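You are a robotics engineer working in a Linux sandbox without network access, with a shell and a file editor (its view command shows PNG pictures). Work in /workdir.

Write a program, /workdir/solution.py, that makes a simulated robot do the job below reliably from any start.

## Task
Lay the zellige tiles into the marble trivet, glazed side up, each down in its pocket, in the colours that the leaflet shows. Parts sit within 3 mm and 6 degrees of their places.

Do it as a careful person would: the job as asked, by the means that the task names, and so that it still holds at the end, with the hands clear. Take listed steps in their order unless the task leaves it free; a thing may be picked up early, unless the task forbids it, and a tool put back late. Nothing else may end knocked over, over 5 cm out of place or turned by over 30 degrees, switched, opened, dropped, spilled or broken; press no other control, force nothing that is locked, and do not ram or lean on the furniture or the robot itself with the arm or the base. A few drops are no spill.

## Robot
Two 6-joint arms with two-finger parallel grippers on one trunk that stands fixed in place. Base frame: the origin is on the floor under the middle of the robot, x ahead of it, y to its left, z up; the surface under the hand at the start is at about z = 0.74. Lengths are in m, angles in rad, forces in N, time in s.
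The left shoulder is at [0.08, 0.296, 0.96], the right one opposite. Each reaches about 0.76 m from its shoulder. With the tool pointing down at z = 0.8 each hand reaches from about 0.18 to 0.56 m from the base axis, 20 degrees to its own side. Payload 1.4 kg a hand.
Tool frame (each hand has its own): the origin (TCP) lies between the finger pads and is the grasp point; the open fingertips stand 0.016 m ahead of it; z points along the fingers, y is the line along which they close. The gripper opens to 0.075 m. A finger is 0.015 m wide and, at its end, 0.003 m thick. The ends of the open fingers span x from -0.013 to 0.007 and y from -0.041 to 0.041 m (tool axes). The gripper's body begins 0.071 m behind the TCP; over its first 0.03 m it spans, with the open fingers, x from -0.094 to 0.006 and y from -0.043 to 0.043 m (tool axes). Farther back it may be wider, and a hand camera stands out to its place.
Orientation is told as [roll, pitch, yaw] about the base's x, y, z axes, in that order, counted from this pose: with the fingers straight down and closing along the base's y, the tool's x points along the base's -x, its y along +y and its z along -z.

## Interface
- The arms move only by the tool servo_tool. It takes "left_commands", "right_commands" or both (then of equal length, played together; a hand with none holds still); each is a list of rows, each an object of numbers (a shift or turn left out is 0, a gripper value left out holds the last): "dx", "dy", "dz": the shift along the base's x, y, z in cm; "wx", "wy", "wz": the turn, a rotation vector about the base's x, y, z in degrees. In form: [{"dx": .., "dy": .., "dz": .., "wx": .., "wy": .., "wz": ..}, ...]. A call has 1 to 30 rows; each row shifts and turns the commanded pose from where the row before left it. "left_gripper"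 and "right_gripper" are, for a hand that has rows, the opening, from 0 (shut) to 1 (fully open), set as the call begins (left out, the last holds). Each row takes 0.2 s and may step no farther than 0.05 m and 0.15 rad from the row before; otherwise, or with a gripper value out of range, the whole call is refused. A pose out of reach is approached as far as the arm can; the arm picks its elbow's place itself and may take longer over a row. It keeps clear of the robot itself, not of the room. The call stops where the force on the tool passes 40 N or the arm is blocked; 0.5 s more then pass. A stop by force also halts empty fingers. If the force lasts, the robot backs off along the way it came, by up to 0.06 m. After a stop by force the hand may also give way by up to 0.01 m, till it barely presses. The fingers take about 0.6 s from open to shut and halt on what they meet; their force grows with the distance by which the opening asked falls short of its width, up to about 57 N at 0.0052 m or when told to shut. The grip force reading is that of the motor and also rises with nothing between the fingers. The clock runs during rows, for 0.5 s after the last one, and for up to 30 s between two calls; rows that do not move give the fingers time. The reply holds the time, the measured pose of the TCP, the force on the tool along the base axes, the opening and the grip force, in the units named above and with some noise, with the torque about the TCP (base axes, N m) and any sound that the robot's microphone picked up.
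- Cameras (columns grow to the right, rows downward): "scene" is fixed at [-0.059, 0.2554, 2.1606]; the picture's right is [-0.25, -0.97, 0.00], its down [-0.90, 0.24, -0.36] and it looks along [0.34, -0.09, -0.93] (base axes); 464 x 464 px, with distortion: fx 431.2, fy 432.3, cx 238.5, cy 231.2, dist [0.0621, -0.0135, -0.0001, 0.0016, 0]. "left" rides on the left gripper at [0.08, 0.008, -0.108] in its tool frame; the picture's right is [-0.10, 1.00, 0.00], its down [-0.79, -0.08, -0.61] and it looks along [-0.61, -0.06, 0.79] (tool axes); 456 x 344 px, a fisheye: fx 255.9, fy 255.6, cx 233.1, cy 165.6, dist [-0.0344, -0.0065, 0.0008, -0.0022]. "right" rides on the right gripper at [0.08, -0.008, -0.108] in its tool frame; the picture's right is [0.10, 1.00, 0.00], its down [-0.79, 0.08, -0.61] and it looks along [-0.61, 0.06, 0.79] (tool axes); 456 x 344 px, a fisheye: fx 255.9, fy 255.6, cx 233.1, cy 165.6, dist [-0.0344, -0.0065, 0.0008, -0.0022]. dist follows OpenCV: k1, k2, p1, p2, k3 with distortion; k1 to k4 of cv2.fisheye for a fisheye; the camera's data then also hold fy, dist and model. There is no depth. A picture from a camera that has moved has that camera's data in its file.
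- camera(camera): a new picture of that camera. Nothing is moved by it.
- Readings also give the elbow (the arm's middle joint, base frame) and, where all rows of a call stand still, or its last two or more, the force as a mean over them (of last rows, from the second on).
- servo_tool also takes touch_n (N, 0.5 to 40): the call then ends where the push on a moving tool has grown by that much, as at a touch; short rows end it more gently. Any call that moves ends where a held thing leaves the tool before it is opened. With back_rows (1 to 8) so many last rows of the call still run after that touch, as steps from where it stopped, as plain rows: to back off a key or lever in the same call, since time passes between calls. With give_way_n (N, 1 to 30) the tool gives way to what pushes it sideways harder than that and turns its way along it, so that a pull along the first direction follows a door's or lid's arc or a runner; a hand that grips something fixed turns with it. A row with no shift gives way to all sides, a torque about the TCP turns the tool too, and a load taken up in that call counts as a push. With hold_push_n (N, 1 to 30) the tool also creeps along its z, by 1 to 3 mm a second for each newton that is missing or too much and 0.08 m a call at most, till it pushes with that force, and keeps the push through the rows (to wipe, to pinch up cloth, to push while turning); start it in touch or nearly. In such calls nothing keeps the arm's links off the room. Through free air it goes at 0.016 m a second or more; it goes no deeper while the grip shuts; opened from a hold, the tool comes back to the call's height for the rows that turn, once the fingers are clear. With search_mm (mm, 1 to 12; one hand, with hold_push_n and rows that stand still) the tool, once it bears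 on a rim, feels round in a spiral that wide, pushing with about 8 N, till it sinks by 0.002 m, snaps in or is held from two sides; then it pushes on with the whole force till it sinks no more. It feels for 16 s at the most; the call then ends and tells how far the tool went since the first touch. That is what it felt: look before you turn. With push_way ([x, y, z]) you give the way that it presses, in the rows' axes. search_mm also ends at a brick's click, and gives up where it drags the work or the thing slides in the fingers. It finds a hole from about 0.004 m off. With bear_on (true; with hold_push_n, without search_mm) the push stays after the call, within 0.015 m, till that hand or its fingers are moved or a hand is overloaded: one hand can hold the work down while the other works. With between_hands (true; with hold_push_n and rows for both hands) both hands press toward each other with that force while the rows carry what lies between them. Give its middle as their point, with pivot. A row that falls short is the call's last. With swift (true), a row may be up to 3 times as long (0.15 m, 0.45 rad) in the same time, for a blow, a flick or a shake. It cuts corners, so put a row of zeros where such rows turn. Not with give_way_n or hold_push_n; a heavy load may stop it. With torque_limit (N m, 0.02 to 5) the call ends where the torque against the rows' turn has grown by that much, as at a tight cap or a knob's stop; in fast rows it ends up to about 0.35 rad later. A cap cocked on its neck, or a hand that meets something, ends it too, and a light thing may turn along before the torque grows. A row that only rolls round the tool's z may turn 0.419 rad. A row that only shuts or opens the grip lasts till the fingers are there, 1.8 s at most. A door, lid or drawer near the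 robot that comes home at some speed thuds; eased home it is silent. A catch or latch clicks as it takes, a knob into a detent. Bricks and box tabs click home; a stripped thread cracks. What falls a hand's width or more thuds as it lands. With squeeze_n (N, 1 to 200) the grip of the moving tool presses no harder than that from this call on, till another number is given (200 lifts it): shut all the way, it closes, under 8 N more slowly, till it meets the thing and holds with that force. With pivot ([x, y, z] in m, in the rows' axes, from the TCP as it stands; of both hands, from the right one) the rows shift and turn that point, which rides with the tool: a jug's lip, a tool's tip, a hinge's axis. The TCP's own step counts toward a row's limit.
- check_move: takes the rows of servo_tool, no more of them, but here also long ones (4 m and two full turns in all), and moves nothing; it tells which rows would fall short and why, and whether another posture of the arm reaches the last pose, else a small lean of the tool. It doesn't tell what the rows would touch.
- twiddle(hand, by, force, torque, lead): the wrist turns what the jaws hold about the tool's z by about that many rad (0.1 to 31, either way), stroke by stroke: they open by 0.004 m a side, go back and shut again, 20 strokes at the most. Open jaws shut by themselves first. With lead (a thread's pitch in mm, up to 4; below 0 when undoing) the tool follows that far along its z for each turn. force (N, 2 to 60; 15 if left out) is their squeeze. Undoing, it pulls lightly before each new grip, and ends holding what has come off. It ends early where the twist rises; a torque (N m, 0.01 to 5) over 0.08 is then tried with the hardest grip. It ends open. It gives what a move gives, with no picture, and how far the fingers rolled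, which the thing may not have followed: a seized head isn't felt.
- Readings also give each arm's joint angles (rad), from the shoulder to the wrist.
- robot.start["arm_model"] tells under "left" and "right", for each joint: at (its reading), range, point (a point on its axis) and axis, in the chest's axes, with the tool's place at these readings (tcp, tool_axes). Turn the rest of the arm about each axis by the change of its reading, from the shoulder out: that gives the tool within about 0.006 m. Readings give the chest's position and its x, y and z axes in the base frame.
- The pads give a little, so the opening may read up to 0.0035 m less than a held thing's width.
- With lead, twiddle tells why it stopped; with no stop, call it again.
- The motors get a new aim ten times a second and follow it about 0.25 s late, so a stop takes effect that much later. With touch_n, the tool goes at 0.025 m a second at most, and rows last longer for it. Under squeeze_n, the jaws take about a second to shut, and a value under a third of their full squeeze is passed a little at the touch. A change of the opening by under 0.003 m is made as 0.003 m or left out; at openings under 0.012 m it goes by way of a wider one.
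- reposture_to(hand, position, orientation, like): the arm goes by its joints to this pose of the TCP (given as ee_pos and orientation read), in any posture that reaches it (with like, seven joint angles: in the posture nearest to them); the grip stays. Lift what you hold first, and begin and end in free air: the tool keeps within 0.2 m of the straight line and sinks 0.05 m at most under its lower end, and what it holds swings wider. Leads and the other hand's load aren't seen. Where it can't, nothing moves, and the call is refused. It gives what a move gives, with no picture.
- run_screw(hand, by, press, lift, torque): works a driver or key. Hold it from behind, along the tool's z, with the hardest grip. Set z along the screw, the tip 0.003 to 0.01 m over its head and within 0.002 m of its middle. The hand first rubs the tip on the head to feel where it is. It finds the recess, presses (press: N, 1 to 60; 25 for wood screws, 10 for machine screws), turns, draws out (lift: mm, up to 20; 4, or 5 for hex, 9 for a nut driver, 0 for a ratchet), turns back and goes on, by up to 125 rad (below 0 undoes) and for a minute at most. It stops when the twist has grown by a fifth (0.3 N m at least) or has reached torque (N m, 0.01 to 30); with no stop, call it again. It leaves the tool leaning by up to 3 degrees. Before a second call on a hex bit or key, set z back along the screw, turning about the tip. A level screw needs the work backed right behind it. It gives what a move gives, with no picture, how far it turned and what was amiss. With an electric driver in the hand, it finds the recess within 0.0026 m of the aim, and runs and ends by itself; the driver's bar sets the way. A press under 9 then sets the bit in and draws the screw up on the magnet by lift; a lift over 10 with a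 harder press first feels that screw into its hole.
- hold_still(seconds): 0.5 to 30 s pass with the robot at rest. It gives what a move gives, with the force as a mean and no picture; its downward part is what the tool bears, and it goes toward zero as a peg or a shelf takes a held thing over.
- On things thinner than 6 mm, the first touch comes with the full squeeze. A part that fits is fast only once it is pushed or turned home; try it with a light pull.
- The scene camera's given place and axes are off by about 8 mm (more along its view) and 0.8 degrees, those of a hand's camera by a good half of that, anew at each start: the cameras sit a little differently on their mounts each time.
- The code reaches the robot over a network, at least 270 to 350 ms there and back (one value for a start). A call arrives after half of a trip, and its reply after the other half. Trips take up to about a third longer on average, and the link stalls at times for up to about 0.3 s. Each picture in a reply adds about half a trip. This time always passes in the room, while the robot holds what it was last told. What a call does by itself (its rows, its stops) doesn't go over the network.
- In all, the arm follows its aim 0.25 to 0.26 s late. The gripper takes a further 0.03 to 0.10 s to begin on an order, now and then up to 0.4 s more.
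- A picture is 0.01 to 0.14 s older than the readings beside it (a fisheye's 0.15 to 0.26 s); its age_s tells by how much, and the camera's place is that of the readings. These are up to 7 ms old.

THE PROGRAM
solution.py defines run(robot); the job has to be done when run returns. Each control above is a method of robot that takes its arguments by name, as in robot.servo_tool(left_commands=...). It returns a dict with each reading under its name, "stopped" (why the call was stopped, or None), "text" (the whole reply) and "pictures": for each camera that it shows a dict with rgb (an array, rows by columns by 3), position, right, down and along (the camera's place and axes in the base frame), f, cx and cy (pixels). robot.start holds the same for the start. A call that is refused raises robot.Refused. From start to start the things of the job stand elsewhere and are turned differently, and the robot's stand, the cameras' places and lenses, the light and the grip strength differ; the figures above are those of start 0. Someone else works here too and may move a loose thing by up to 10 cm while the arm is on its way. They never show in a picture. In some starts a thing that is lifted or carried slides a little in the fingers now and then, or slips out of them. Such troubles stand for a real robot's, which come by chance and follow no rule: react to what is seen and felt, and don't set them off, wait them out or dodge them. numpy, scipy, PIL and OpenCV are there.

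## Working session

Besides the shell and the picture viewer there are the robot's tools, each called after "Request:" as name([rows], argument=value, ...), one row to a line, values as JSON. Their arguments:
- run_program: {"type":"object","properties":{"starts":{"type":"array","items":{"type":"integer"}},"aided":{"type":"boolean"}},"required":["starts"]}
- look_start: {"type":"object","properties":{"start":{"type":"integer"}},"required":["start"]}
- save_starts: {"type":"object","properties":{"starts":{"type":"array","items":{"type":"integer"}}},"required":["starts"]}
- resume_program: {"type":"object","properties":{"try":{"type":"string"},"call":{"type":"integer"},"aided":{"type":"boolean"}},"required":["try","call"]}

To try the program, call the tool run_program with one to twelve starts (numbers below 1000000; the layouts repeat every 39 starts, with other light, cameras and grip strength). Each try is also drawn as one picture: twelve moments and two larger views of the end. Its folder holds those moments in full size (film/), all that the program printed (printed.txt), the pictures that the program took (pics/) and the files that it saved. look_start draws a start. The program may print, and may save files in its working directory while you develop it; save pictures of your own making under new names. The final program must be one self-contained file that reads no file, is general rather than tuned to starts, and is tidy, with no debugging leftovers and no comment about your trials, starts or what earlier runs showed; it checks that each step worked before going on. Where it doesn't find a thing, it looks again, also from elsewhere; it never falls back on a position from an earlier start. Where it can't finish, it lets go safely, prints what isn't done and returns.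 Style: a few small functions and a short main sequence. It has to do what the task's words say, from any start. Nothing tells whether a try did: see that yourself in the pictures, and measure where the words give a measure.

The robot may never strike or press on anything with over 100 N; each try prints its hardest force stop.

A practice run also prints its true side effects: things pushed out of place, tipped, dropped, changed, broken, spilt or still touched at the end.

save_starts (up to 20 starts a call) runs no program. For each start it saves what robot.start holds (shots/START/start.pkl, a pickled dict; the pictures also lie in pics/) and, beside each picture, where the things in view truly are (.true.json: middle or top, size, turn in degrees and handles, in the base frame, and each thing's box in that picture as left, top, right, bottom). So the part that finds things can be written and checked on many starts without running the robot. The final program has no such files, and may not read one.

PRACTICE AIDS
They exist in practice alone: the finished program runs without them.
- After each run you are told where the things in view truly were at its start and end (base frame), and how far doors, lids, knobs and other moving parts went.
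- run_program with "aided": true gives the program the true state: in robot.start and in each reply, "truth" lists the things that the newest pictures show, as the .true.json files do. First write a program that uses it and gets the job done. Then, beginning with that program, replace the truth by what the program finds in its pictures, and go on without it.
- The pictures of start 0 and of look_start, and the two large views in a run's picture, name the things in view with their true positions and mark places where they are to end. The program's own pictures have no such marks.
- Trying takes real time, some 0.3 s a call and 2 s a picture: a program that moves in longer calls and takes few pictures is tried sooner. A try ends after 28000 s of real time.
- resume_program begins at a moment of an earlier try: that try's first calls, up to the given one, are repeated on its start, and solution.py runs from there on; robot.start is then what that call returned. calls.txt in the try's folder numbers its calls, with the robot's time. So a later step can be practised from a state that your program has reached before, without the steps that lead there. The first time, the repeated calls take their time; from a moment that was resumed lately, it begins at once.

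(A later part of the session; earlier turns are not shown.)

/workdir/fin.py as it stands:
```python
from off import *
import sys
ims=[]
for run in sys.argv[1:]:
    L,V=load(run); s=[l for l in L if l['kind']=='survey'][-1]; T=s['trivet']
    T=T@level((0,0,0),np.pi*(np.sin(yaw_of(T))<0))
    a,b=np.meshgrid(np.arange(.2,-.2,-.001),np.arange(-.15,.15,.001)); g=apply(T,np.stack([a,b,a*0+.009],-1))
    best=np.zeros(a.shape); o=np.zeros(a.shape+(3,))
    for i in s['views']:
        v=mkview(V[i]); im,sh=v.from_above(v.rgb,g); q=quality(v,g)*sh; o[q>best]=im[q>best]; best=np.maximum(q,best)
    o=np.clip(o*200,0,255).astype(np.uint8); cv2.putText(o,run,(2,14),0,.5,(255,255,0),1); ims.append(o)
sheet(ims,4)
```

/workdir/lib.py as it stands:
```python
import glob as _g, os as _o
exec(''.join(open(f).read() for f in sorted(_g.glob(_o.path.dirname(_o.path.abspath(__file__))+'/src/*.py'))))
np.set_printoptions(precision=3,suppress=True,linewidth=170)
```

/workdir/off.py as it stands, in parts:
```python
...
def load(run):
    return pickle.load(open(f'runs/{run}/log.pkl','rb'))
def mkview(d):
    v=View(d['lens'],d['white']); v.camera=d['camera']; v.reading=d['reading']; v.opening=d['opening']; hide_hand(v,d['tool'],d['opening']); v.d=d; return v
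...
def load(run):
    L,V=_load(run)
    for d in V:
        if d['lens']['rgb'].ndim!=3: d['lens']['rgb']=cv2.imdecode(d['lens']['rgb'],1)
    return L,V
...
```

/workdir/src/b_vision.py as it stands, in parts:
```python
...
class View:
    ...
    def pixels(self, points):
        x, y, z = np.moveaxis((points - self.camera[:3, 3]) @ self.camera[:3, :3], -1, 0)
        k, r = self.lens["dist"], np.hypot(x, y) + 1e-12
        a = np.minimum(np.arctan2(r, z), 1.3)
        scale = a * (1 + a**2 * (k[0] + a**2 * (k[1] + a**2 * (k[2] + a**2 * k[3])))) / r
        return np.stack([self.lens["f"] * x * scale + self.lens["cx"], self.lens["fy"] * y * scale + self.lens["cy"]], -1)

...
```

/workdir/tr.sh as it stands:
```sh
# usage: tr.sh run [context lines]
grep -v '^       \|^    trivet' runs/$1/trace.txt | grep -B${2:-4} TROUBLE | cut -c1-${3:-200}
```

Request:
run_program(starts=[60,63,61,62,64,65,66,68])

```text
start 60: the program ran to its end; ended at 2329 s after 1039 calls; force stops 0; side effects: none; picture: runs/036_start60/film.png
truly, at the start (base frame, m): marble trivet middle [0.601, 0.114, 0.75], turned -5.0 degrees; large star tile middle [0.291, 0.472, 0.748], turned -28.0 degrees; petal tile middle [0.579, 0.489, 0.756], turned -78.0 degrees; diamond tile middle [0.433, 0.503, 0.756], turned -93.0 degrees; petal tile middle [0.438, 0.605, 0.756], turned -33.0 degrees; diamond tile middle [0.577, -0.227, 0.756], turned 43.0 degrees; petal tile middle [0.402, 0.412, 0.754], turned 11.0 degrees; diamond tile middle [0.515, -0.14, 0.756], turned -87.0 degrees; petal tile middle [0.583, 0.4, 0.756], turned -93.0 degrees; diamond tile middle [0.543, 0.576, 0.756], turned -75.0 degrees; petal tile middle [0.515, -0.24, 0.756], turned -93.0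 degrees; diamond tile middle [0.515, -0.34, 0.756], turned -90.0 degrees; petal tile middle [0.583, -0.14, 0.756], turned -90.0 degrees; diamond tile middle [0.519, 0.473, 0.756], turned -83.0 degrees; petal tile middle [0.357, -0.144, 0.748], turned -45.0 degrees; diamond tile middle [0.518, 0.338, 0.754], turned 140.0 degrees
truly, at the end (base frame, m): marble trivet middle [0.56, 0.111, 0.75], turned 14.0 degrees; large star tile middle [0.561, 0.111, 0.761], turned -120.0 degrees; petal tile middle [0.6, 0.06, 0.76], turned 127.0 degrees; diamond tile middle [0.657, 0.136, 0.761], turned -166.0 degrees; petal tile middle [0.497, 0.12, 0.761], turned -7.0 degrees; diamond tile middle [0.511, 0.026, 0.761], turned 59.0 degrees; petal tile middle [0.523, 0.162, 0.761], turned -54.0 degrees; diamond tile middle [0.586, 0.015, 0.761], turned -76.0 degrees; petal tile middle [0.624, 0.102, 0.761], turned 172.0 degrees; diamond tile middle [0.61, 0.197, 0.761], turned -120.0 degrees; petal tile middle [0.509, 0.073, 0.761], turned -142.0 degrees; diamond tile middle [0.464, 0.087, 0.761], turned 15.0 degrees; petal tile middle [0.552, 0.047, 0.761], turned -98.0 degrees; diamond tile middle [0.474, 0.162, 0.761], turned 150.0 degrees; petal tile middle [0.612, 0.15, 0.761], turned 37.0 degrees; diamond tile middle [0.536, 0.207, 0.761], turned 106.0 degrees
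Looking again: the blue petal at 112.5 degrees does not go down into its pocket
Not laid: nothing

start 63: the program ran to its end; ended at 1977 s after 841 calls; force stops 0; side effects: none; picture: runs/036_start63/film.png
truly, at the start (base frame, m): marble trivet middle [0.559, 0.035, 0.75], turned 178.0 degrees; large star tile middle [0.265, 0.29, 0.748], turned -42.0 degrees; petal tile middle [0.397, 0.5, 0.756], turned -93.0 degrees; diamond tile middle [0.302, 0.386, 0.748], turned -64.0 degrees; petal tile middle [0.533, 0.5, 0.756], turned -90.0 degrees; diamond tile middle [0.527, -0.268, 0.756], turned -176.0 degrees; petal tile middle [0.415, 0.392, 0.756], turned 89.0 degrees; diamond tile middle [0.465, -0.24, 0.756], turned -87.0 degrees; petal tile middle [0.533, 0.3, 0.756], turned -93.0 degrees; diamond tile middle [0.454, 0.504, 0.756], turned 84.0 degrees; petal tile middle [0.465, -0.34, 0.756], turned -93.0 degrees; diamond tile middle [0.528, -0.332, 0.756], turned 140.0 degrees; petal tile middle [0.397, -0.225, 0.756], turned -28.0 degrees; diamond tile middle [0.43, 0.294, 0.756], turned -165.0 degrees; petal tile middle [0.303, -0.311, 0.748], turned -13.0 degrees; diamond tile middle [0.519, 0.397, 0.756], turned -39.0 degrees
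truly, at the end (base frame, m): marble trivet middle [0.527, 0.032, 0.75], turned 158.0 degrees; large star tile middle [0.527, 0.032, 0.761], turned -24.0 degrees; petal tile middle [0.527, 0.095, 0.761], turned 90.0 degrees; diamond tile middle [0.565, 0.124, 0.761], turned -113.0 degrees; petal tile middle [0.572, -0.012, 0.761], turned 135.0 degrees; diamond tile middle [0.565, -0.059, 0.761], turned -67.0 degrees; petal tile middle [0.463, 0.031, 0.761], turned 0.0 degrees; diamond tile middle [0.489, -0.059, 0.761], turned -113.0 degrees; petal tile middle [0.482, 0.077, 0.761], turned 136.0 degrees; diamond tile middle [0.619, 0.07, 0.761], turned 22.0 degrees; petal tile middle [0.527, -0.031, 0.761], turned 90.0 degrees; diamond tile middle [0.619, -0.005, 0.761], turned 157.0 degrees; petal tile middle [0.482, -0.013, 0.761], turned 45.0 degrees; diamond tile middle [0.488, 0.123, 0.761], turned 113.0 degrees; petal tile middle [0.592, 0.032, 0.761], turned -180.0 degrees; diamond tile middle [0.435, 0.07, 0.761], turned -22.0 degrees
Looking again: the red small star is not seen where it was
Not laid: nothing

start 61: the program ran to its end; ended at 1656 s after 726 calls; force stops 0; side effects: none; picture: runs/036_start61/film.png
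truly, at the start (base frame, m): marble trivet middle [0.56, 0.03, 0.75], turned -78.0 degrees; large star tile middle [0.515, 0.4, 0.756], turned -93.0 degrees; petal tile middle [0.447, 0.5, 0.756], turned -93.0 degrees; diamond tile middle [0.335, 0.413, 0.748], turned 147.0 degrees; petal tile middle [0.583, 0.5, 0.756], turned -90.0 degrees; diamond tile middle [0.583, -0.34, 0.756], turned -87.0 degrees; petal tile middle [0.447, 0.3, 0.756], turned -87.0 degrees; diamond tile middle [0.515, -0.24, 0.756], turned -87.0 degrees; petal tile middle [0.583, 0.3, 0.756], turned -93.0 degrees; diamond tile middle [0.524, 0.483, 0.756], turned -152.0 degrees; petal tile middle [0.515, -0.34, 0.756], turned -93.0 degrees; diamond tile middle [0.515, -0.44, 0.756], turned -90.0 degrees; petal tile middle [0.583, -0.24, 0.756], turned -90.0 degrees; diamond tile middle [0.36, 0.309, 0.748], turned 22.0 degrees; petal tile middle [0.361, -0.256, 0.748], turned 100.0 degrees; diamond tile middle [0.583, 0.4, 0.756], turned -87.0 degrees
truly, at the end (base frame, m): marble trivet middle [0.523, 0.029, 0.75], turned -78.0 degrees; large star tile middle [0.522, 0.03, 0.761], turned -123.0 degrees; petal tile middle [0.559, -0.024, 0.761], turned 125.0 degrees; diamond tile middle [0.502, 0.126, 0.761], turned 102.0 degrees; petal tile middle [0.586, 0.017, 0.761], turned 169.0 degrees; diamond tile middle [0.606, -0.024, 0.761], turned -33.0 degrees; petal tile middle [0.486, 0.083, 0.761], turned -56.0 degrees; diamond tile middle [0.543, -0.068, 0.761], turned -79.0 degrees; petal tile middle [0.459, 0.041, 0.761], turned 169.0 degrees; diamond tile middle [0.439, 0.084, 0.761], turned 148.0 degrees; petal tile middle [0.576, 0.066, 0.761], turned 35.0 degrees; diamond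 tile middle [0.425, 0.009, 0.761], turned 12.0 degrees; petal tile middle [0.535, 0.093, 0.761], turned 79.0 degrees; diamond tile middle [0.577, 0.112, 0.761], turned 57.0 degrees; petal tile middle [0.469, -0.007, 0.761], turned -145.0 degrees; diamond tile middle [0.62, 0.049, 0.761], turned -168.0 degrees
Not laid: nothing

start 62: the program ran to its end; ended at 1651 s after 695 calls; force stops 0; side effects: none; picture: runs/036_start62/film.png
truly, at the start (base frame, m): marble trivet middle [0.51, 0.08, 0.75], turned -78.0 degrees; large star tile middle [0.264, 0.445, 0.748], turned -53.0 degrees; petal tile middle [0.391, 0.534, 0.756], turned 153.0 degrees; diamond tile middle [0.397, 0.45, 0.756], turned -90.0 degrees; petal tile middle [0.533, 0.55, 0.756], turned -90.0 degrees; diamond tile middle [0.533, -0.29, 0.756], turned -87.0 degrees; petal tile middle [0.42, 0.349, 0.756], turned 41.0 degrees; diamond tile middle [0.465, -0.19, 0.756], turned -87.0 degrees; petal tile middle [0.533, 0.35, 0.756], turned -93.0 degrees; diamond tile middle [0.465, 0.55, 0.756], turned -87.0 degrees; petal tile middle [0.476, -0.27, 0.756], turned 87.0 degrees; diamond tile middle [0.465, -0.39, 0.756], turned -90.0 degrees; petal tile middle [0.533, -0.19, 0.756], turned -90.0 degrees; diamond tile middle [0.47, 0.438, 0.756], turned 25.0 degrees; petal tile middle [0.311, -0.239, 0.748], turned 97.0 degrees; diamond tile middle [0.533, 0.45, 0.756], turned -87.0 degrees
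truly, at the end (base frame, m): marble trivet middle [0.51, 0.08, 0.75], turned -78.0 degrees; large star tile middle [0.51, 0.08, 0.761], turned -168.0 degrees; petal tile middle [0.474, 0.133, 0.761], turned 125.0 degrees; diamond tile middle [0.608, 0.1, 0.761], turned -168.0 degrees; petal tile middle [0.572, 0.068, 0.761], turned 170.0 degrees; diamond tile middle [0.428, 0.134, 0.761], turned -32.0 degrees; petal tile middle [0.547, 0.026, 0.761], turned -56.0 degrees; diamond tile middle [0.531, -0.017, 0.761], turned -78.0 degrees; petal tile middle [0.522, 0.142, 0.761], turned 79.0 degrees; diamond tile middle [0.563, 0.163, 0.761], turned -123.0 degrees; petal tile middle [0.564, 0.116, 0.761], turned 35.0 degrees; diamond tile middle [0.413, 0.059, 0.761], turned 13.0 degrees; petal tile middle [0.498, 0.018, 0.761], turned -101.0 degrees; diamond tile middle [0.594, 0.025, 0.761], turned -34.0 degrees; petal tile middle [0.458, 0.043, 0.761], turned 34.0 degrees; diamond tile middle [0.489, 0.177, 0.761], turned -77.0 degrees
Looking again: the black diamond is not felt where it was
Not laid: nothing

start 64: the program ran to its end; ended at 1719 s after 733 calls; force stops 0; side effects: none; picture: runs/036_start64/film.png
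truly, at the start (base frame, m): marble trivet middle [0.403, 0.034, 0.75], turned 178.0 degrees; large star tile middle [0.241, 0.369, 0.748], turned 147.0 degrees; petal tile middle [0.358, 0.491, 0.755], turned -57.0 degrees; diamond tile middle [0.327, 0.304, 0.748], turned -170.0 degrees; petal tile middle [0.533, 0.5, 0.756], turned -90.0 degrees; diamond tile middle [0.533, -0.34, 0.756], turned -87.0 degrees; petal tile middle [0.397, 0.3, 0.756], turned -87.0 degrees; diamond tile middle [0.465, -0.24, 0.756], turned -87.0 degrees; petal tile middle [0.533, 0.3, 0.756], turned -93.0 degrees; diamond tile middle [0.465, 0.5, 0.756], turned -87.0 degrees; petal tile middle [0.465, -0.34, 0.756], turned -93.0 degrees; diamond tile middle [0.465, -0.44, 0.756], turned -90.0 degrees; petal tile middle [0.533, -0.24, 0.756], turned -90.0 degrees; diamond tile middle [0.465, 0.3, 0.756], turned -90.0 degrees; petal tile middle [0.347, -0.273, 0.753], turned 154.0 degrees; diamond tile middle [0.533, 0.4, 0.756], turned -87.0 degrees
truly, at the end (base frame, m): marble trivet middle [0.403, 0.034, 0.75], turned 178.0 degrees; large star tile middle [0.403, 0.034, 0.761], turned 90.0 degrees; petal tile middle [0.464, 0.057, 0.761], turned -159.0 degrees; diamond tile middle [0.303, 0.037, 0.761], turned 178.0 degrees; petal tile middle [0.429, 0.092, 0.761], turned 65.0 degrees; diamond tile middle [0.332, -0.033, 0.761], turned 44.0 degrees; petal tile middle [0.426, -0.026, 0.761], turned -69.0 degrees; diamond tile middle [0.401, -0.065, 0.761], turned -92.0 degrees; petal tile middle [0.344, 0.061, 0.76], turned 156.0 degrees; diamond tile middle [0.474, 0.102, 0.761], turned -137.0 degrees; petal tile middle [0.38, 0.095, 0.761], turned -69.0 degrees; diamond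 tile middle [0.502, 0.031, 0.761], turned 0.0 degrees; petal tile middle [0.462, 0.008, 0.761], turned 156.0 degrees; diamond tile middle [0.335, 0.106, 0.761], turned -46.0 degrees; petal tile middle [0.344, 0.012, 0.761], turned -159.0 degrees; diamond tile middle [0.405, 0.133, 0.761], turned -91.0 degrees
Looking again: the blue petal is not felt where it was
Looking again: stopped in row 7 (left hand): the held thing left the tool; the commanded pose is now the measured one
Not laid: nothing

start 65: the program ran to its end; ended at 1555 s after 672 calls; force stops 0; side effects: none; picture: runs/036_start65/film.png
truly, at the start (base frame, m): marble trivet middle [0.51, 0.03, 0.75], turned -78.0 degrees; large star tile middle [0.242, 0.373, 0.748], turned -127.0 degrees; petal tile middle [0.397, 0.5, 0.756], turned -93.0 degrees; diamond tile middle [0.42, 0.391, 0.756], turned -160.0 degrees; petal tile middle [0.533, 0.5, 0.756], turned -90.0 degrees; diamond tile middle [0.533, -0.34, 0.756], turned -87.0 degrees; petal tile middle [0.344, 0.289, 0.753], turned -173.0 degrees; diamond tile middle [0.465, -0.24, 0.756], turned -87.0 degrees; petal tile middle [0.533, 0.3, 0.756], turned -93.0 degrees; diamond tile middle [0.465, 0.5, 0.756], turned -87.0 degrees; petal tile middle [0.465, -0.34, 0.756], turned -93.0 degrees; diamond tile middle [0.466, -0.464, 0.756], turned 51.0 degrees; petal tile middle [0.533, -0.24, 0.756], turned -90.0 degrees; diamond tile middle [0.43, 0.319, 0.756], turned 164.0 degrees; petal tile middle [0.305, -0.359, 0.748], turned 71.0 degrees; diamond tile middle [0.533, 0.4, 0.756], turned -87.0 degrees
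truly, at the end (base frame, m): marble trivet middle [0.51, 0.03, 0.75], turned -78.0 degrees; large star tile middle [0.51, 0.029, 0.761], turned 147.0 degrees; petal tile middle [0.474, 0.082, 0.761], turned 125.0 degrees; diamond tile middle [0.49, 0.126, 0.761], turned 102.0 degrees; petal tile middle [0.573, 0.017, 0.761], turned 170.0 degrees; diamond tile middle [0.594, -0.024, 0.761], turned -33.0 degrees; petal tile middle [0.546, -0.023, 0.761], turned 125.0 degrees; diamond tile middle [0.413, 0.009, 0.761], turned 13.0 degrees; petal tile middle [0.522, 0.093, 0.761], turned -100.0 degrees; diamond tile middle [0.564, 0.114, 0.761], turned -123.0 degrees; petal tile middle [0.564, 0.067, 0.761], turned 34.0 degrees; diamond tile middle [0.53, -0.067, 0.761], turned 102.0 degrees; petal tile middle [0.447, 0.041, 0.761], turned 169.0 degrees; diamond tile middle [0.427, 0.084, 0.761], turned 147.0 degrees; petal tile middle [0.458, -0.007, 0.761], turned 35.0 degrees; diamond tile middle [0.607, 0.05, 0.761], turned -168.0 degrees
Not laid: nothing

start 66: the program ran to its end; ended at 1892 s after 800 calls; force stops 0; side effects: none; picture: runs/036_start66/film.png
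truly, at the start (base frame, m): marble trivet middle [0.56, -0.02, 0.75], turned -78.0 degrees; large star tile middle [0.515, 0.35, 0.756], turned -93.0 degrees; petal tile middle [0.441, 0.435, 0.756], turned -154.0 degrees; diamond tile middle [0.299, 0.255, 0.748], turned 56.0 degrees; petal tile middle [0.583, 0.45, 0.756], turned -90.0 degrees; diamond tile middle [0.583, -0.39, 0.756], turned -87.0 degrees; petal tile middle [0.392, 0.255, 0.748], turned -120.0 degrees; diamond tile middle [0.514, -0.308, 0.756], turned 71.0 degrees; petal tile middle [0.583, 0.25, 0.756], turned -93.0 degrees; diamond tile middle [0.515, 0.45, 0.756], turned -87.0 degrees; petal tile middle [0.515, -0.39, 0.756], turned -93.0 degrees; diamond tile middle [0.515, -0.49, 0.756], turned -90.0 degrees; petal tile middle [0.583, -0.29, 0.756], turned -90.0 degrees; diamond tile middle [0.471, 0.272, 0.756], turned -148.0 degrees; petal tile middle [0.354, -0.285, 0.748], turned -34.0 degrees; diamond tile middle [0.583, 0.35, 0.756], turned -87.0 degrees
truly, at the end (base frame, m): marble trivet middle [0.532, -0.02, 0.75], turned -78.0 degrees; large star tile middle [0.533, -0.021, 0.761], turned -167.0 degrees; petal tile middle [0.569, -0.074, 0.761], turned 125.0 degrees; diamond tile middle [0.512, 0.077, 0.761], turned 103.0 degrees; petal tile middle [0.469, -0.008, 0.761], turned 170.0 degrees; diamond tile middle [0.615, -0.074, 0.761], turned -33.0 degrees; petal tile middle [0.497, 0.032, 0.761], turned 124.0 degrees; diamond tile middle [0.436, -0.042, 0.761], turned 13.0 degrees; petal tile middle [0.521, -0.083, 0.761], turned -100.0 degrees; diamond tile middle [0.449, 0.033, 0.761], turned 148.0 degrees; petal tile middle [0.585, 0.016, 0.761], turned 35.0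 degrees; diamond tile middle [0.553, -0.118, 0.761], turned -78.0 degrees; petal tile middle [0.544, 0.042, 0.761], turned -100.0 degrees; diamond tile middle [0.587, 0.063, 0.761], turned -122.0 degrees; petal tile middle [0.48, -0.056, 0.761], turned 34.0 degrees; diamond tile middle [0.63, 0.0, 0.761], turned -168.0 degrees
Looking again: the yellow diamond is not where it seemed to be
Not laid: nothing

start 68: the program ran to its end; ended at 1478 s after 648 calls; force stops 0; side effects: none; picture: runs/036_start68/film.png
truly, at the start (base frame, m): marble trivet middle [0.51, -0.07, 0.75], turned -78.0 degrees; large star tile middle [0.465, 0.3, 0.756], turned -93.0 degrees; petal tile middle [0.397, 0.4, 0.756], turned -93.0 degrees; diamond tile middle [0.34, 0.315, 0.748], turned -161.0 degrees; petal tile middle [0.533, 0.4, 0.756], turned -90.0 degrees; diamond tile middle [0.533, -0.467, 0.756], turned -167.0 degrees; petal tile middle [0.254, 0.221, 0.748], turned -96.0 degrees; diamond tile middle [0.477, -0.323, 0.756], turned -105.0 degrees; petal tile middle [0.533, 0.2, 0.756], turned -93.0 degrees; diamond tile middle [0.465, 0.4, 0.756], turned -87.0 degrees; petal tile middle [0.465, -0.44, 0.756], turned -93.0 degrees; diamond tile middle [0.466, -0.579, 0.756], turned -140.0 degrees; petal tile middle [0.533, -0.34, 0.756], turned -90.0 degrees; diamond tile middle [0.438, 0.185, 0.756], turned 127.0 degrees; petal tile middle [0.291, -0.406, 0.748], turned -44.0 degrees; diamond tile middle [0.533, 0.3, 0.756], turned -87.0 degrees
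truly, at the end (base frame, m): marble trivet middle [0.51, -0.07, 0.75], turned -78.0 degrees; large star tile middle [0.51, -0.07, 0.761], turned -169.0 degrees; petal tile middle [0.547, -0.124, 0.761], turned 124.0 degrees; diamond tile middle [0.413, -0.091, 0.761], turned -168.0 degrees; petal tile middle [0.447, -0.058, 0.761], turned 169.0 degrees; diamond tile middle [0.594, -0.125, 0.761], turned 147.0 degrees; petal tile middle [0.474, -0.017, 0.761], turned -55.0 degrees; diamond tile middle [0.607, -0.049, 0.761], turned 12.0 degrees; petal tile middle [0.574, -0.082, 0.761], turned -10.0 degrees; diamond tile middle [0.564, 0.012, 0.761], turned -123.0 degrees; petal tile middle [0.563, -0.035, 0.761], turned 34.0 degrees; diamond tile middle [0.53, -0.166, 0.761], turned -78.0 degrees; petal tile middle [0.498, -0.132, 0.761], turned -102.0 degrees; diamond tile middle [0.427, -0.016, 0.761], turned 147.0 degrees; petal tile middle [0.458, -0.106, 0.761], turned 35.0 degrees; diamond tile middle [0.489, 0.026, 0.761], turned -78.0 degrees
Not laid: nothing
```

```bash
cd /workdir; cp -r src old/src_v10; python3 fin.py 036_start60 036_start63 036_start61 036_start62 036_start64 036_start65 036_start66 036_start68; for s in 60 63 61 62 64 66; do echo == $s; grep slid runs/036_start$s/trace.txt; sh tr.sh 036_start$s 6 190; done
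```

```text
== 60
slid [599.3 118.4 760. ] y175 t0 -> [593.5 114.2 760. ] y178 t0 goal [556.3 118.4 760. ] y-160 t0
slid [593.5 114.2 760. ] y178 t0 -> [573.2 106.9 760. ] y-172 t0 goal [556.3 118.4 760. ] y-160 t0
slid [573.2 106.9 760. ] y-172 t0 -> [560.  111.8 760. ] y-166 t0 goal [556.3 118.4 760. ] y-160 t0
slid [560.  111.8 760. ] y-166 t0 -> [557.7 114.2 760. ] y-165 t0 goal [556.3 118.4 760. ] y-160 t0
slid [557.7 114.2 760. ] y-165 t0 -> [556.2 117.  760. ] y-165 t0 goal [556.3 118.4 760. ] y-160 t0
bearings [597.3 118.8 760. ] y175 t0 [array([-0.2,  0.8,  0.1,  1.3,  1.4, -0.4,  0. ,  2. , -0.9,  0.2, -0.9]), array([ 0.2,  0.9, -0. ,  0.2,  1.1,  1.2, -0. , -2. ,  1. , -0.2, -0.8])]
survey: loose 19 laid 0 trivet [599.3 118.4 760. ] y175 t0 call 60 v13
   lined 2 el1.14 [ 2.2  0.3  0.8 -0.3] [-0.6  0.3 -0.4  0.2]
   pinch left w53.8 lean 10
   lined 2 el0.96 [ 2.1  1.3 -0.8 -0.1] [-0.6  0.5  1.1 -0.3]
   pinch right w53.6 lean 27
!! TROUBLE stopped in row 6 (right hand): the held thing left the tool; the commanded pose is now the measured one call 77
slid [599.3 118.4 760. ] y175 t0 -> [593.5 114.2 760. ] y178 t0 goal [556.3 118.4 760. ] y-160 t0
   lined 2 el1.23 [ 2.4 -0.6  3.7  0. ] [ 0.2 -0.6 -1.4  0.1]
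   pinch left w54.0 lean 10
   lined 1 el0.76 [-0.1  0.9  1.2  0.3]
   pinch right w53.8 lean 20
!! TROUBLE stopped in row 13 (right hand): the held thing left the tool; the commanded pose is now the measured one call 99
--
    see v108 0.81 [ 0.1  0.   0.  -0.1 -0.1 -0. ] 
    see v109 0.85 [-0.1 -0.  -0.1  0.   0.  -0. ] 
    see v110 0.80 [ 0.1  0.   0.   0.   0.  -0. ] 
   lined 4 el0.84 [ 0.4  4.   1.2 -0.5] [-4.5  0.8 -2.4 -0.3] [ 2.4 -1.9  4.1 -0.2] [ 0.2 -1.   0.3 -0.2]
    see v111 0.87 [-0.1 -0.  -0.  -0.1 -0.1 -0. ] 
   insert False [ 3.1 -2.4  8.1 -1.2 -0.2  0. ] sunk False give 0.2 raised 1.1 bite 5.3 F [-9.3  4.8 12.5] w29.1
!! TROUBLE the blue petal at 112.5 degrees does not go down into its pocket call 356
== 63
slid [553.2  32.4 760. ] y178 t0 -> [543.9  41.2 760. ] y168 t0 goal [517.2  32.4 760. ] y153 t0
slid [543.9  41.2 760. ] y168 t0 -> [526.1  37.6 760. ] y160 t0 goal [517.2  32.4 760. ] y153 t0
slid [526.1  37.6 760. ] y160 t0 -> [522.2  32.4 760. ] y158 t0 goal [517.2  32.4 760. ] y153 t0
slid [522.2  32.4 760. ] y158 t0 -> [519.8  30.  760. ] y157 t0 goal [517.2  32.4 760. ] y153 t0
slid [519.8  30.  760. ] y157 t0 -> [519.1  30.  760. ] y157 t0 goal [517.2  32.4 760. ] y153 t0
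bearings [551.7  32.4 760. ] y178 t0 [array([-0.3,  0.4,  0.6,  0.6, -1. , -0.1, -0.8,  3.1, -0.5,  0.2, -0.8]), array([-0.5,  0.8,  0.1,  1.7,  1.4, -0.3,  0.8, -3.1, -0.7, -0.3, -0.9])]
survey: loose 19 laid 0 trivet [553.2  32.4 760. ] y178 t0 call 60 v13
   lined 2 el1.35 [ 0.9  1.3 -1.2  0.1] [0.5 1.1 0.3 0.1]
   pinch left w54.0 lean 10
   lined 1 el1.18 [ 1.3 -0.6  1.4  0. ]
   pinch right w54.0 lean 10
!! TROUBLE stopped in row 11 (left hand): the held thing left the tool; the commanded pose is now the measured one call 76
--
    see v199 0.85 [ 0.3  0.1  0.2 -0.1  0.1  0. ] 
   insert True [ 0.   0.7 -1.   0.  -0.3  0. ] sunk True give 1.3 raised 0.0 bite 6.6 F [-3.1 -3.8  8.8] w35.7
    offset_in v200 0.89 [-0.6 -0.3  0.   0.  -0.   0.2] 
t=1732 call 737 right lean 46 w37 red small star [ 398.5 -470.9  761.3] y-47 t0
   felt -5.5 F 8.2
    locate v201 0.41 [-22.7  11.9  -0.1   0.    0.   12.7] 
!! TROUBLE the red small star is not seen where it was call 746
== 61
slid [557.8  35.6 760. ] y103 t0 -> [521.   36.1 760. ] y103 t0 goal [514.8  35.6 760. ] y103 t0
== 62
    see v152 0.92 [-0.  -0.  -0.1  0.   0.4 -0. ] 
   lined 2 el0.83 [0.2 2.3 2.4 0.1] [ 0.  -0.3 -0.  -0.3]
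    see v153 0.89 [ 0.1  0.   0.1 -0.  -0.   0. ] 
   insert True [-1.2 -0.3  0.7 -0.   0.7 -0.7] sunk True give 0.8 raised 0.0 bite 5.1 F [-1.2  0.2  7.2] w27.8
    offset_in v154 0.93 [-0.5  0.1 -0.   0.   0.  -0.9] 
t=1280 call 537 right lean 31 w29 black diamond [ 532.6 -285.5  765.1] y-86 t0
!! TROUBLE the black diamond is not felt where it was call 543
== 64
    see v59 0.72 [ 0.3 -0.2  0.2  0.2 -0.5  0. ] 
   lined 3 el1.11 [-1.3  2.   0.2 -0.2] [ 0.8 -0.5  1.1 -0.2] [ 0.7 -0.3  0.3  0. ]
    see v60 0.86 [-0.1 -0.7 -0.3  0.2 -0.6  0. ] 
   insert True [-0.   0.1 -0.5  0.6 -0.7  0.1] sunk True give 1.3 raised 0.0 bite 6.4 F [1.2 1.1 7.4] w28.8
    offset_in v61 0.84 [-0.4 -0.1  0.   0.  -0.   0.6] 
t=455 call 180 right lean 10 w30 blue petal [ 462.8 -349.2  766. ] y-93 t0
!! TROUBLE the blue petal is not felt where it was call 187
--
   felt -1.3 F 6.9
    locate v93 0.85 [ 3.9  3.7  0.   0.  -0.   0.4] 
    locate v94 0.87 [ 0.8 -0.3 -0.  -0.   0.  -0.5] 
   lined 2 el0.84 [-6.1 -2.8  7.3 -0.1] [0.7 0.5 0.3 0.4]
   width 29.1 held [0.5 0.  0. ]
    -> green petal at 157.5 degrees [461.2   0.5 769.5] y-25 t0
!! TROUBLE stopped in row 7 (left hand): the held thing left the tool; the commanded pose is now the measured one call 302
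== 66
slid [561.6 -19.8 760. ] y102 t0 -> [531.2 -17.8 760. ] y103 t0 goal [525.6 -19.8 760. ] y102 t0
    see v123 0.79 [ 0.  -0.  -0.1  0.4 -0.1 -0. ] 
   lined 4 el0.84 [3.  0.  3.  0.2] [ 1.1 -1.1  0.3  0.2] [ 1.5 -0.8  1.1  0.3] [-0.2 -0.8 -1.6  0.4]
    see v124 0.57 [ 0.  -0.1 -0.2  0.3 -0.  -0. ] 
   insert True [ 0.  -0.2  0.   1.2  0.6 -0.2] sunk True give -0.3 raised 0.0 bite 4.3 F [ 2.2 -2.3  8.3] w29.0
    offset_in v125 0.73 [-0.7 -3.1 -0.  -0.  -0.   0.4] 
  study v126 yellow diamond 0.59 [614.6 355.7 761.8] y90 t25 
!! TROUBLE the yellow diamond is not where it seemed to be call 444
```

View /workdir/v/a.png

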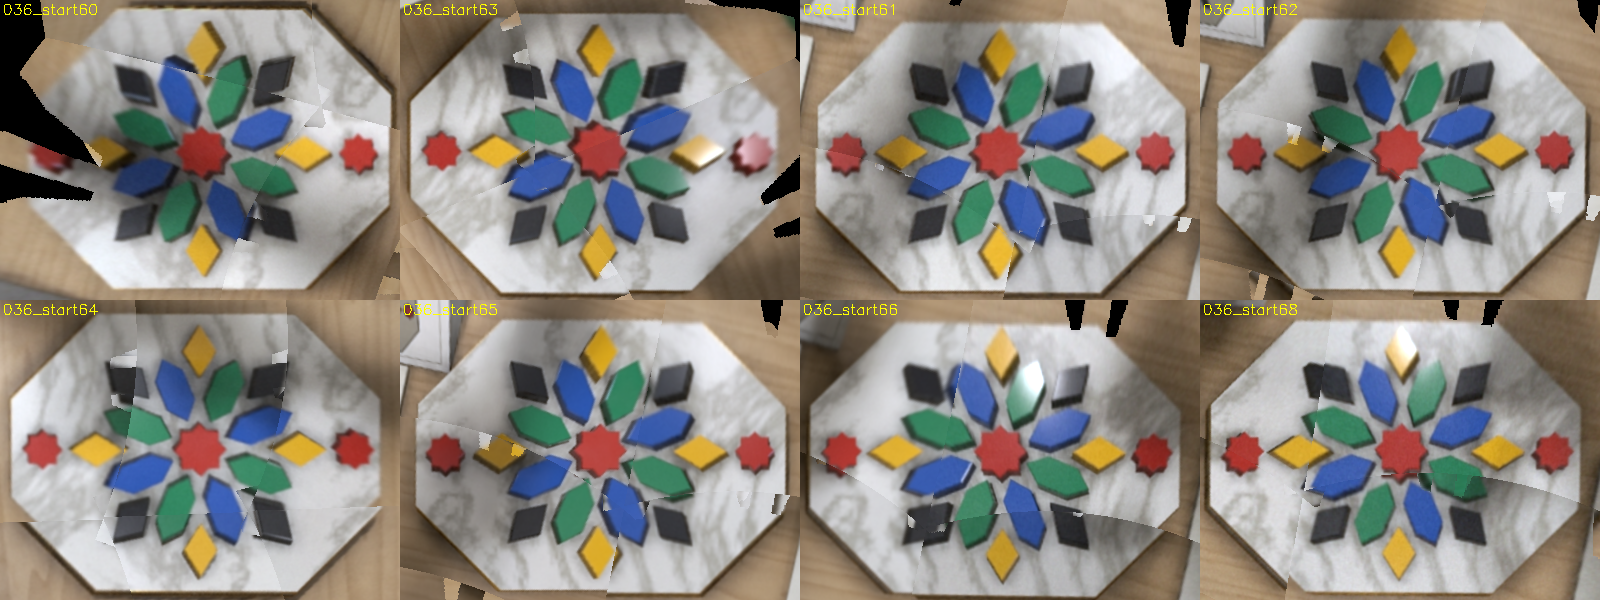

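View /workdir/runs/036_start60/film.png

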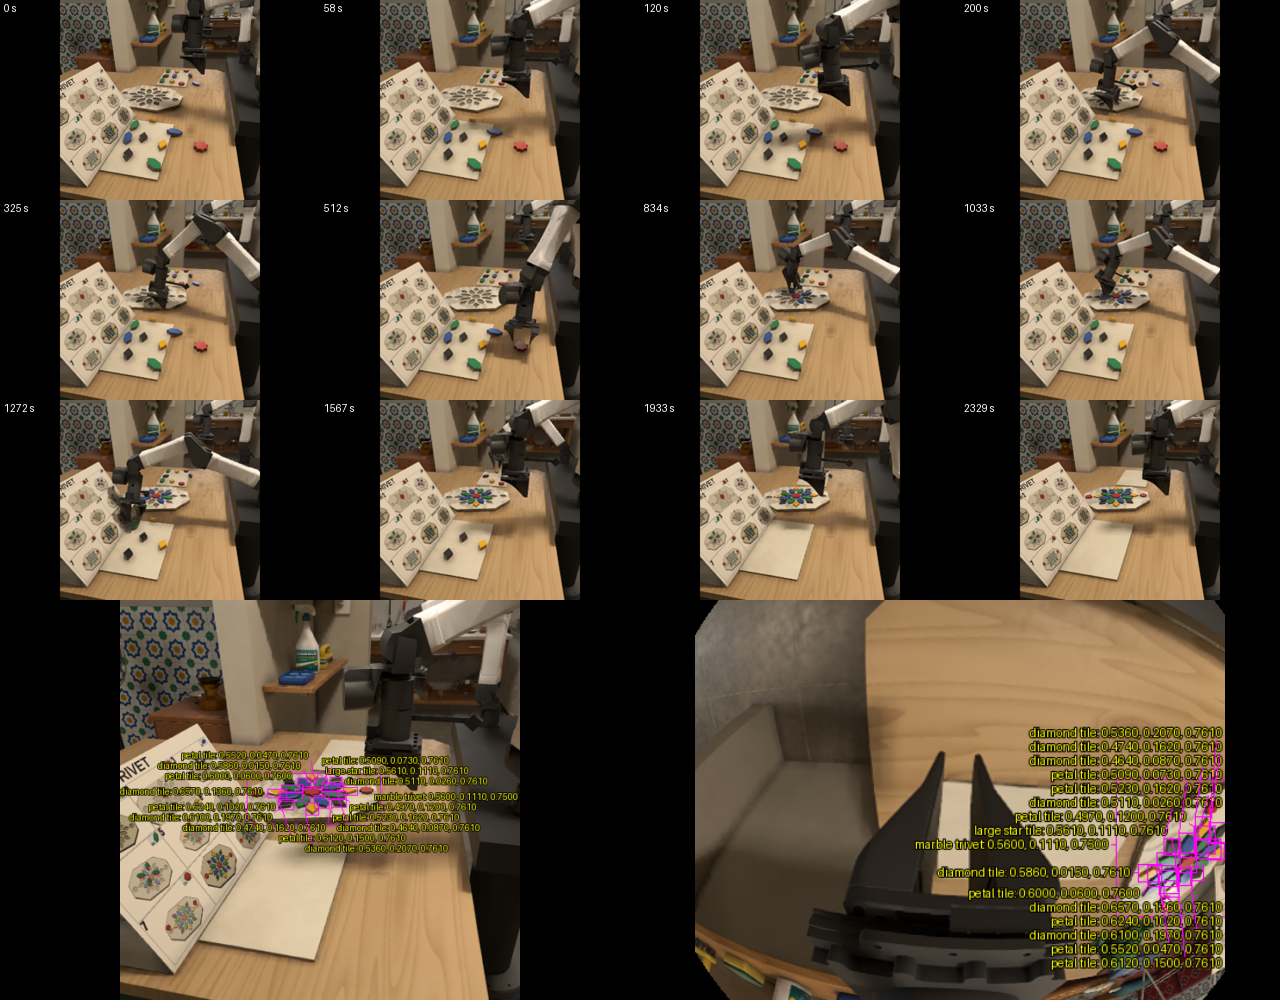

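```bash
cd /workdir; grep -v '^       \|^    trivet\|^    see\|^    locate' runs/036_start60/trace.txt | grep -A12 'blue petal at 112.5 degrees \[' | cut -c1-220 | head -50; echo; grep -v '^       \|^    trivet\|^    see\|^    locate' runs/036_start60/trace.txt | tail -28 | cut -c1-220
```

```text
    -> blue petal at 112.5 degrees [594.9  66.1 769.5] y-53 t0
   lined 2 el0.85 [-1.   2.7 -0.2 -0.1] [ 0.3 -0.2 -0.9 -0.3]
   insert False [ 0.8 -0.2  3.  -0.8 -0.2 -0.4] sunk False give 0.2 raised 1.8 bite 6.3 F [-2.4  1.   8. ] w29.1
   lined 8 el0.88 [ 2.6  1.2  5.2 -0.1] [-0.4  2.4  0.4 -0.2] [ 1.4  1.5  1.2 -0. ] [-2.2  2.7 -6.7 -0.1] [ 2.7 -1.2  5.9 -0.1] [-2.  -0.8 -2.6  0.3] [ 1.2 -2.2  5.2  0.2] [-0.2 -1.4 -1.2  0.2]
   insert False [-0.3 -0.9  7.8 -1.5  0.2 -0.1] sunk False give 0.2 raised 1.1 bite 5.5 F [-4.7  2.4  7. ] w29.1
   lined 6 el0.86 [-1.7  2.4  1.8 -0. ] [ 3.4  1.9  1.1 -0. ] [-1.1  2.1 -2.4 -0.3] [-1.3  0.3  0.5 -0.3] [ 2.  -1.   2.5 -0.2] [-1.3  0.1 -2.3 -0.1]
   insert False [-0.5  1.2  4.  -0.7  0.2 -0.2] sunk False give 0.2 raised 2.9 bite 7.4 F [-2.7  3.5  9.1] w29.1
   lined 6 el0.95 [-0.7  3.4 -1.8 -0.3] [ 0.4  2.2  1.1 -0.2] [ 1.6 -0.6  1.3  0.3] [-1.4 -2.1 -0.3 -0.2] [-0.4 -1.7  0.3 -0.1] [-0.1  0.9  1.   0.2]
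   insert False [ 0.1  1.6  8.6 -1.9 -0.8 -0.1] sunk False give 0.2 raised 1.6 bite 5.9 F [-3.2  1.6  9.2] w29.1
   lined 3 el0.84 [ 0.8  3.7  1.3 -0.2] [-1.3 -0.   0.7 -0.4] [ 0.5 -0.6 -1.  -0.4]
   insert False [ 0.3  0.4  6.6 -0.4  0.1 -0.4] sunk False give 0.2 raised 2.0 bite 6.3 F [-0.1  1.  11.7] w29.1
   lined 4 el0.84 [ 0.4  4.   1.2 -0.5] [-4.5  0.8 -2.4 -0.3] [ 2.4 -1.9  4.1 -0.2] [ 0.2 -1.   0.3 -0.2]
   insert False [ 3.1 -2.4  8.1 -1.2 -0.2  0. ] sunk False give 0.2 raised 1.1 bite 5.3 F [-9.3  4.8 12.5] w29.1
--
    -> blue petal at 112.5 degrees [597.2  65.  769.5] y-53 t0
   lined 6 el0.82 [-0.7  3.2 -0.5  0. ] [ 0.3 -0.9  1.  -0.4] [-0.8 -0.7 -0.1 -0.4] [ 2.   0.2  1.4 -0.1] [-1.4  1.2 -1.5 -0.1] [ 0.3  0.6  1.7 -0. ]
   insert True [ 0.2  0.6 -0.4 -0.3 -0.  -0.1] sunk True give -0.3 raised 0.0 bite 5.3 F [-6.6  2.6  6.5] w28.9
    offset_in v154 0.89 [-0.6  2.  -0.  -0.  -0.  -0.1] 
  study v155 green petal 0.85 [432.8 612.3 766.8] y147 t0 
  study v156 green petal 0.78 [579.9 406.3 764.9] y85 t0 
  study v157 green petal 0.89 [ 583.6 -133.6  763.9] y89 t0 
  study v158 green petal 0.83 [ 584.8 -336.1  765.1] y87 t0 
t=1194 call 508 left lean 10 w30 green petal [432.8 612.3 766.8] y-33 t0
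   felt -0.2 F 7.2
   lined 2 el1.11 [ 1.6  0.7  7.4 -0.8] [-0.  -0.5 -3.  -0.6]
   width 29.1 held [0.1 0.  0.4]
    -> green petal at 337.5 degrees [495.  124.5 769.5] y-8 t0

   lined 3 el0.73 [ 1.1  0.4 -1.2  0.2] [-2.1  1.4 -5.8  0.3] [ 0.4 -0.1  1.4  0.3]
   insert False [ 2.  -0.8  5.6  0.2 -0.8  0.4] sunk False give 0.3 raised 1.1 bite 4.2 F [ 0.4 -1.9  9.3] w27.6
   lined 4 el0.72 [-1.3  3.2 -0.1 -0.1] [-1.   0.2 -1.8 -0.5] [ 1.  -1.5  0.3 -0.3] [-1.  -0.3 -1.  -0.2]
   insert False [ 3.5 -1.2  8.7  0.5 -1.6  0.5] sunk False give 0.3 raised -0.1 bite 3.0 F [-1.1 -0.1  8. ] w27.6
   lined 6 el0.72 [ 2.1 -0.6  4.4 -0.4] [-1.1  0.7 -2.  -0.5] [ 1.5 -0.6  0.8 -0.1] [-1.1  1.3 -7.2  0.4] [0.2 0.4 5.8 0.3] [ 0.9 -0.4  3.7  0.2]
   insert False [ 0.7 -0.2  3.6  0.7 -0.5  0. ] sunk True give 0.3 raised -0.1 bite 3.0 F [-12.3   5.2   8.7] w27.6
   lined 3 el0.72 [ 1.   2.3 -0.3 -0.2] [ 1.7 -0.7  2.9 -0.6] [-0.8 -0.  -1.3 -0.1]
   insert True [-0.4 -0.3  0.1  0.9 -0.4  0.3] sunk True give 0.2 raised -0.1 bite 3.0 F [-2.2  0.7  9.8] w27.6
    offset_in v279 0.82 [-0.9  0.3  0.  -0.  -0.   0.7] 
  study v280 red small star 0.72 [ 447.8 -103.7  762.5] y-2 t0 
  study v281 red small star 0.74 [ 449.8 -362.8  763.9] y-3 t0 
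t=2119 call 939 right lean 20 w37 red small star [ 449.8 -362.8  763.9] y-48 t0
   felt 2.1 F 8.4
   lined 2 el1.97 [ 2.6 -0.9  2.1 -0.8] [ 0.1 -0.   1.4 -0.1]
   width 35.7 held [-0.4  0.  -0.4]
    -> red small star at 0 degrees [409.5  76.7 769.5] y15 t0
   lined 5 el1.23 [1.6 0.9 2.  0.1] [ 0.5 -0.7  2.3  0.3] [-0.6 -1.2 -1.7  0.2] [2.1 1.5 1.1 0.2] [0.7 0.2 1.2 0.2]
   insert True [-0.6 -0.8  0.8 -0.7  0.9  0.1] sunk True give 0.3 raised 0.0 bite 6.3 F [0.  0.1 8.4] w35.7
    offset_in v290 0.74 [-0.4  0.  -0.  -0.   0.   0.9] 
t=2171 call 967 left lean 46 w37 red small star [ 447.8 -103.7  762.5] y-47 t0
   felt 1.8 F 5.8
   lined 2 el1.55 [-0.2  7.   1.6 -1.1] [-0.2 -1.2  2.2  1. ]
   width 36.1 held [-0.1 -0.  -0.4]
    -> red small star at 180 degrees [707.3 155.2 769.5] y-30 t0
   lined 8 el0.78 [-0.7 -1.4  0.6 -0.5] [ 0.8 -1.4  1.2 -0.1] [-1.3 -0.6 -2.1  0.1] [2.  0.5 0.4 0.2] [-0.4  1.7  1.5  0.1] [-2.4  1.8 -3.4 -0. ] [ 2.2  0.1  1.8 -0.1] [ 0.1  0.8 -0.1 -0.1]
   insert True [ 4.6 -2.   1.5 -0.1 -1.  -0.2] sunk True give 0.5 raised 0.0 bite 5.8 F [-11.4   2.9  10.9] w35.9
    offset_in v302 0.79 [ 0.1 -1.5 -0.   0.   0.  -0.5] 
survey: loose 0 laid 19 trivet [558.6 116.4 760. ] y-165 t0 call 1031 v303
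```

```bash
cd /workdir; ls runs/036_start60/film; cat > z1.py <<'E'
from off import *
import glob
from PIL import Image
L,V=load('036_start60')
ims=[]
for i in (300,301,302):
    im=cv2.imdecode(V[i]['lens']['rgb'],1)
    v=mkview(V[i]); uv=v.pixels(np.array([[.7073,.1552,.765]]))[0].astype(int)
    c=im[max(0,uv[1]-50):uv[1]+50, max(0,uv[0]-50):uv[0]+50]
    ims.append(cv2.resize(c,(400,400),interpolation=cv2.INTER_CUBIC))
f=sorted(glob.glob('runs/036_start60/film/11*'))[0]
a=np.array(Image.open(f).convert('RGB')); print(a.shape)
h,w=a.shape[:2]
ims.append(cv2.resize(a[int(.36*h):int(.62*h), int(.3*w):int(.7*w)],(615,400),interpolation=cv2.INTER_CUBIC))
Image.fromarray(np.hstack(ims)).save('v/a.png')
E
python3 z1.py
```

```text
00_0s.png
01_58s.png
02_120s.png
03_200s.png
04_325s.png
05_512s.png
06_834s.png
07_1033s.png
08_1272s.png
09_1567s.png
10_1933s.png
11_2329s.pngTraceback (most recent call last):
  File "/workdir/z1.py", line 7, in <module>
    im=cv2.imdecode(V[i]['lens']['rgb'],1)
cv2.error: OpenCV(4.12.0) /io/opencv/modules/imgcodecs/src/loadsave.cpp:1268: error: (-215:Assertion failed) buf.checkVector(1, CV_8U) > 0 in function 'imdecode_'
```

View /workdir/v/a.png

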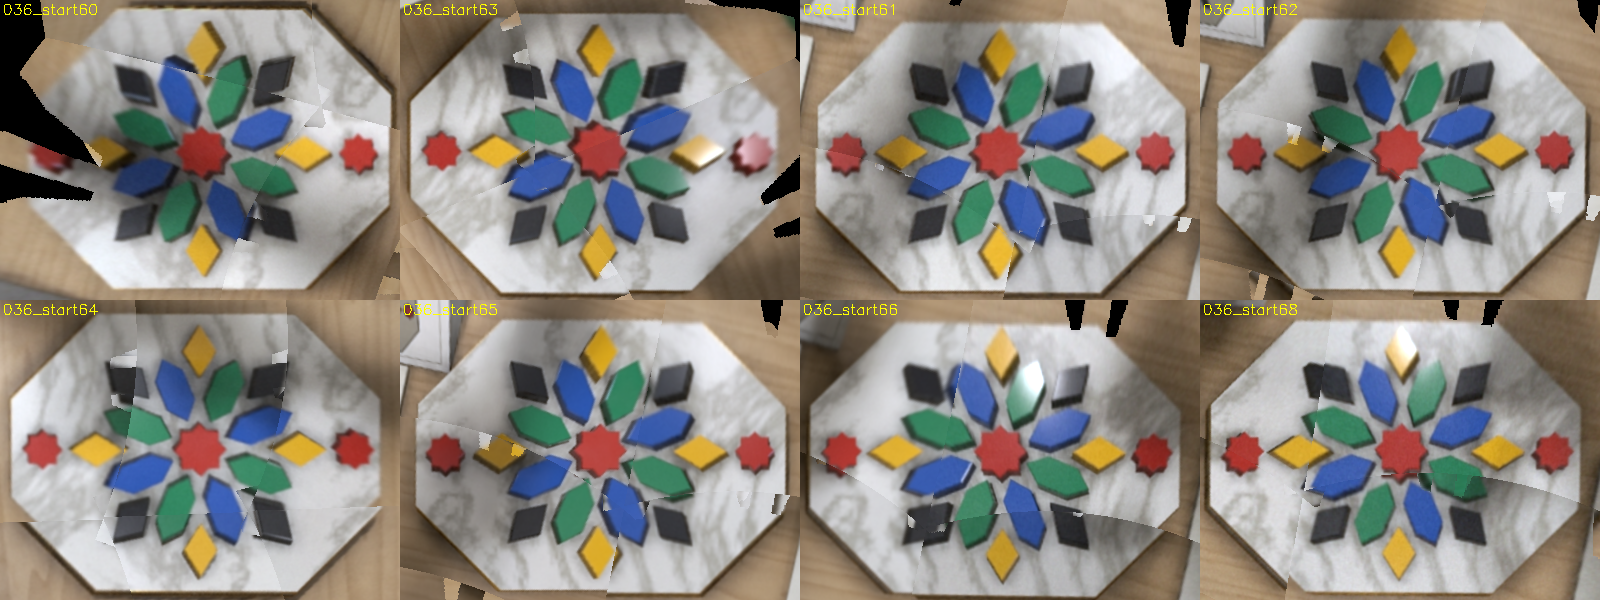

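```bash
cd /workdir; sed -i "s/im=cv2.imdecode(V\[i\]\['lens'\]\['rgb'\],1)/im=np.asarray(V[i]['lens']['rgb'])/" z1.py; python3 z1.py
```

```text
(400, 640, 3)
```

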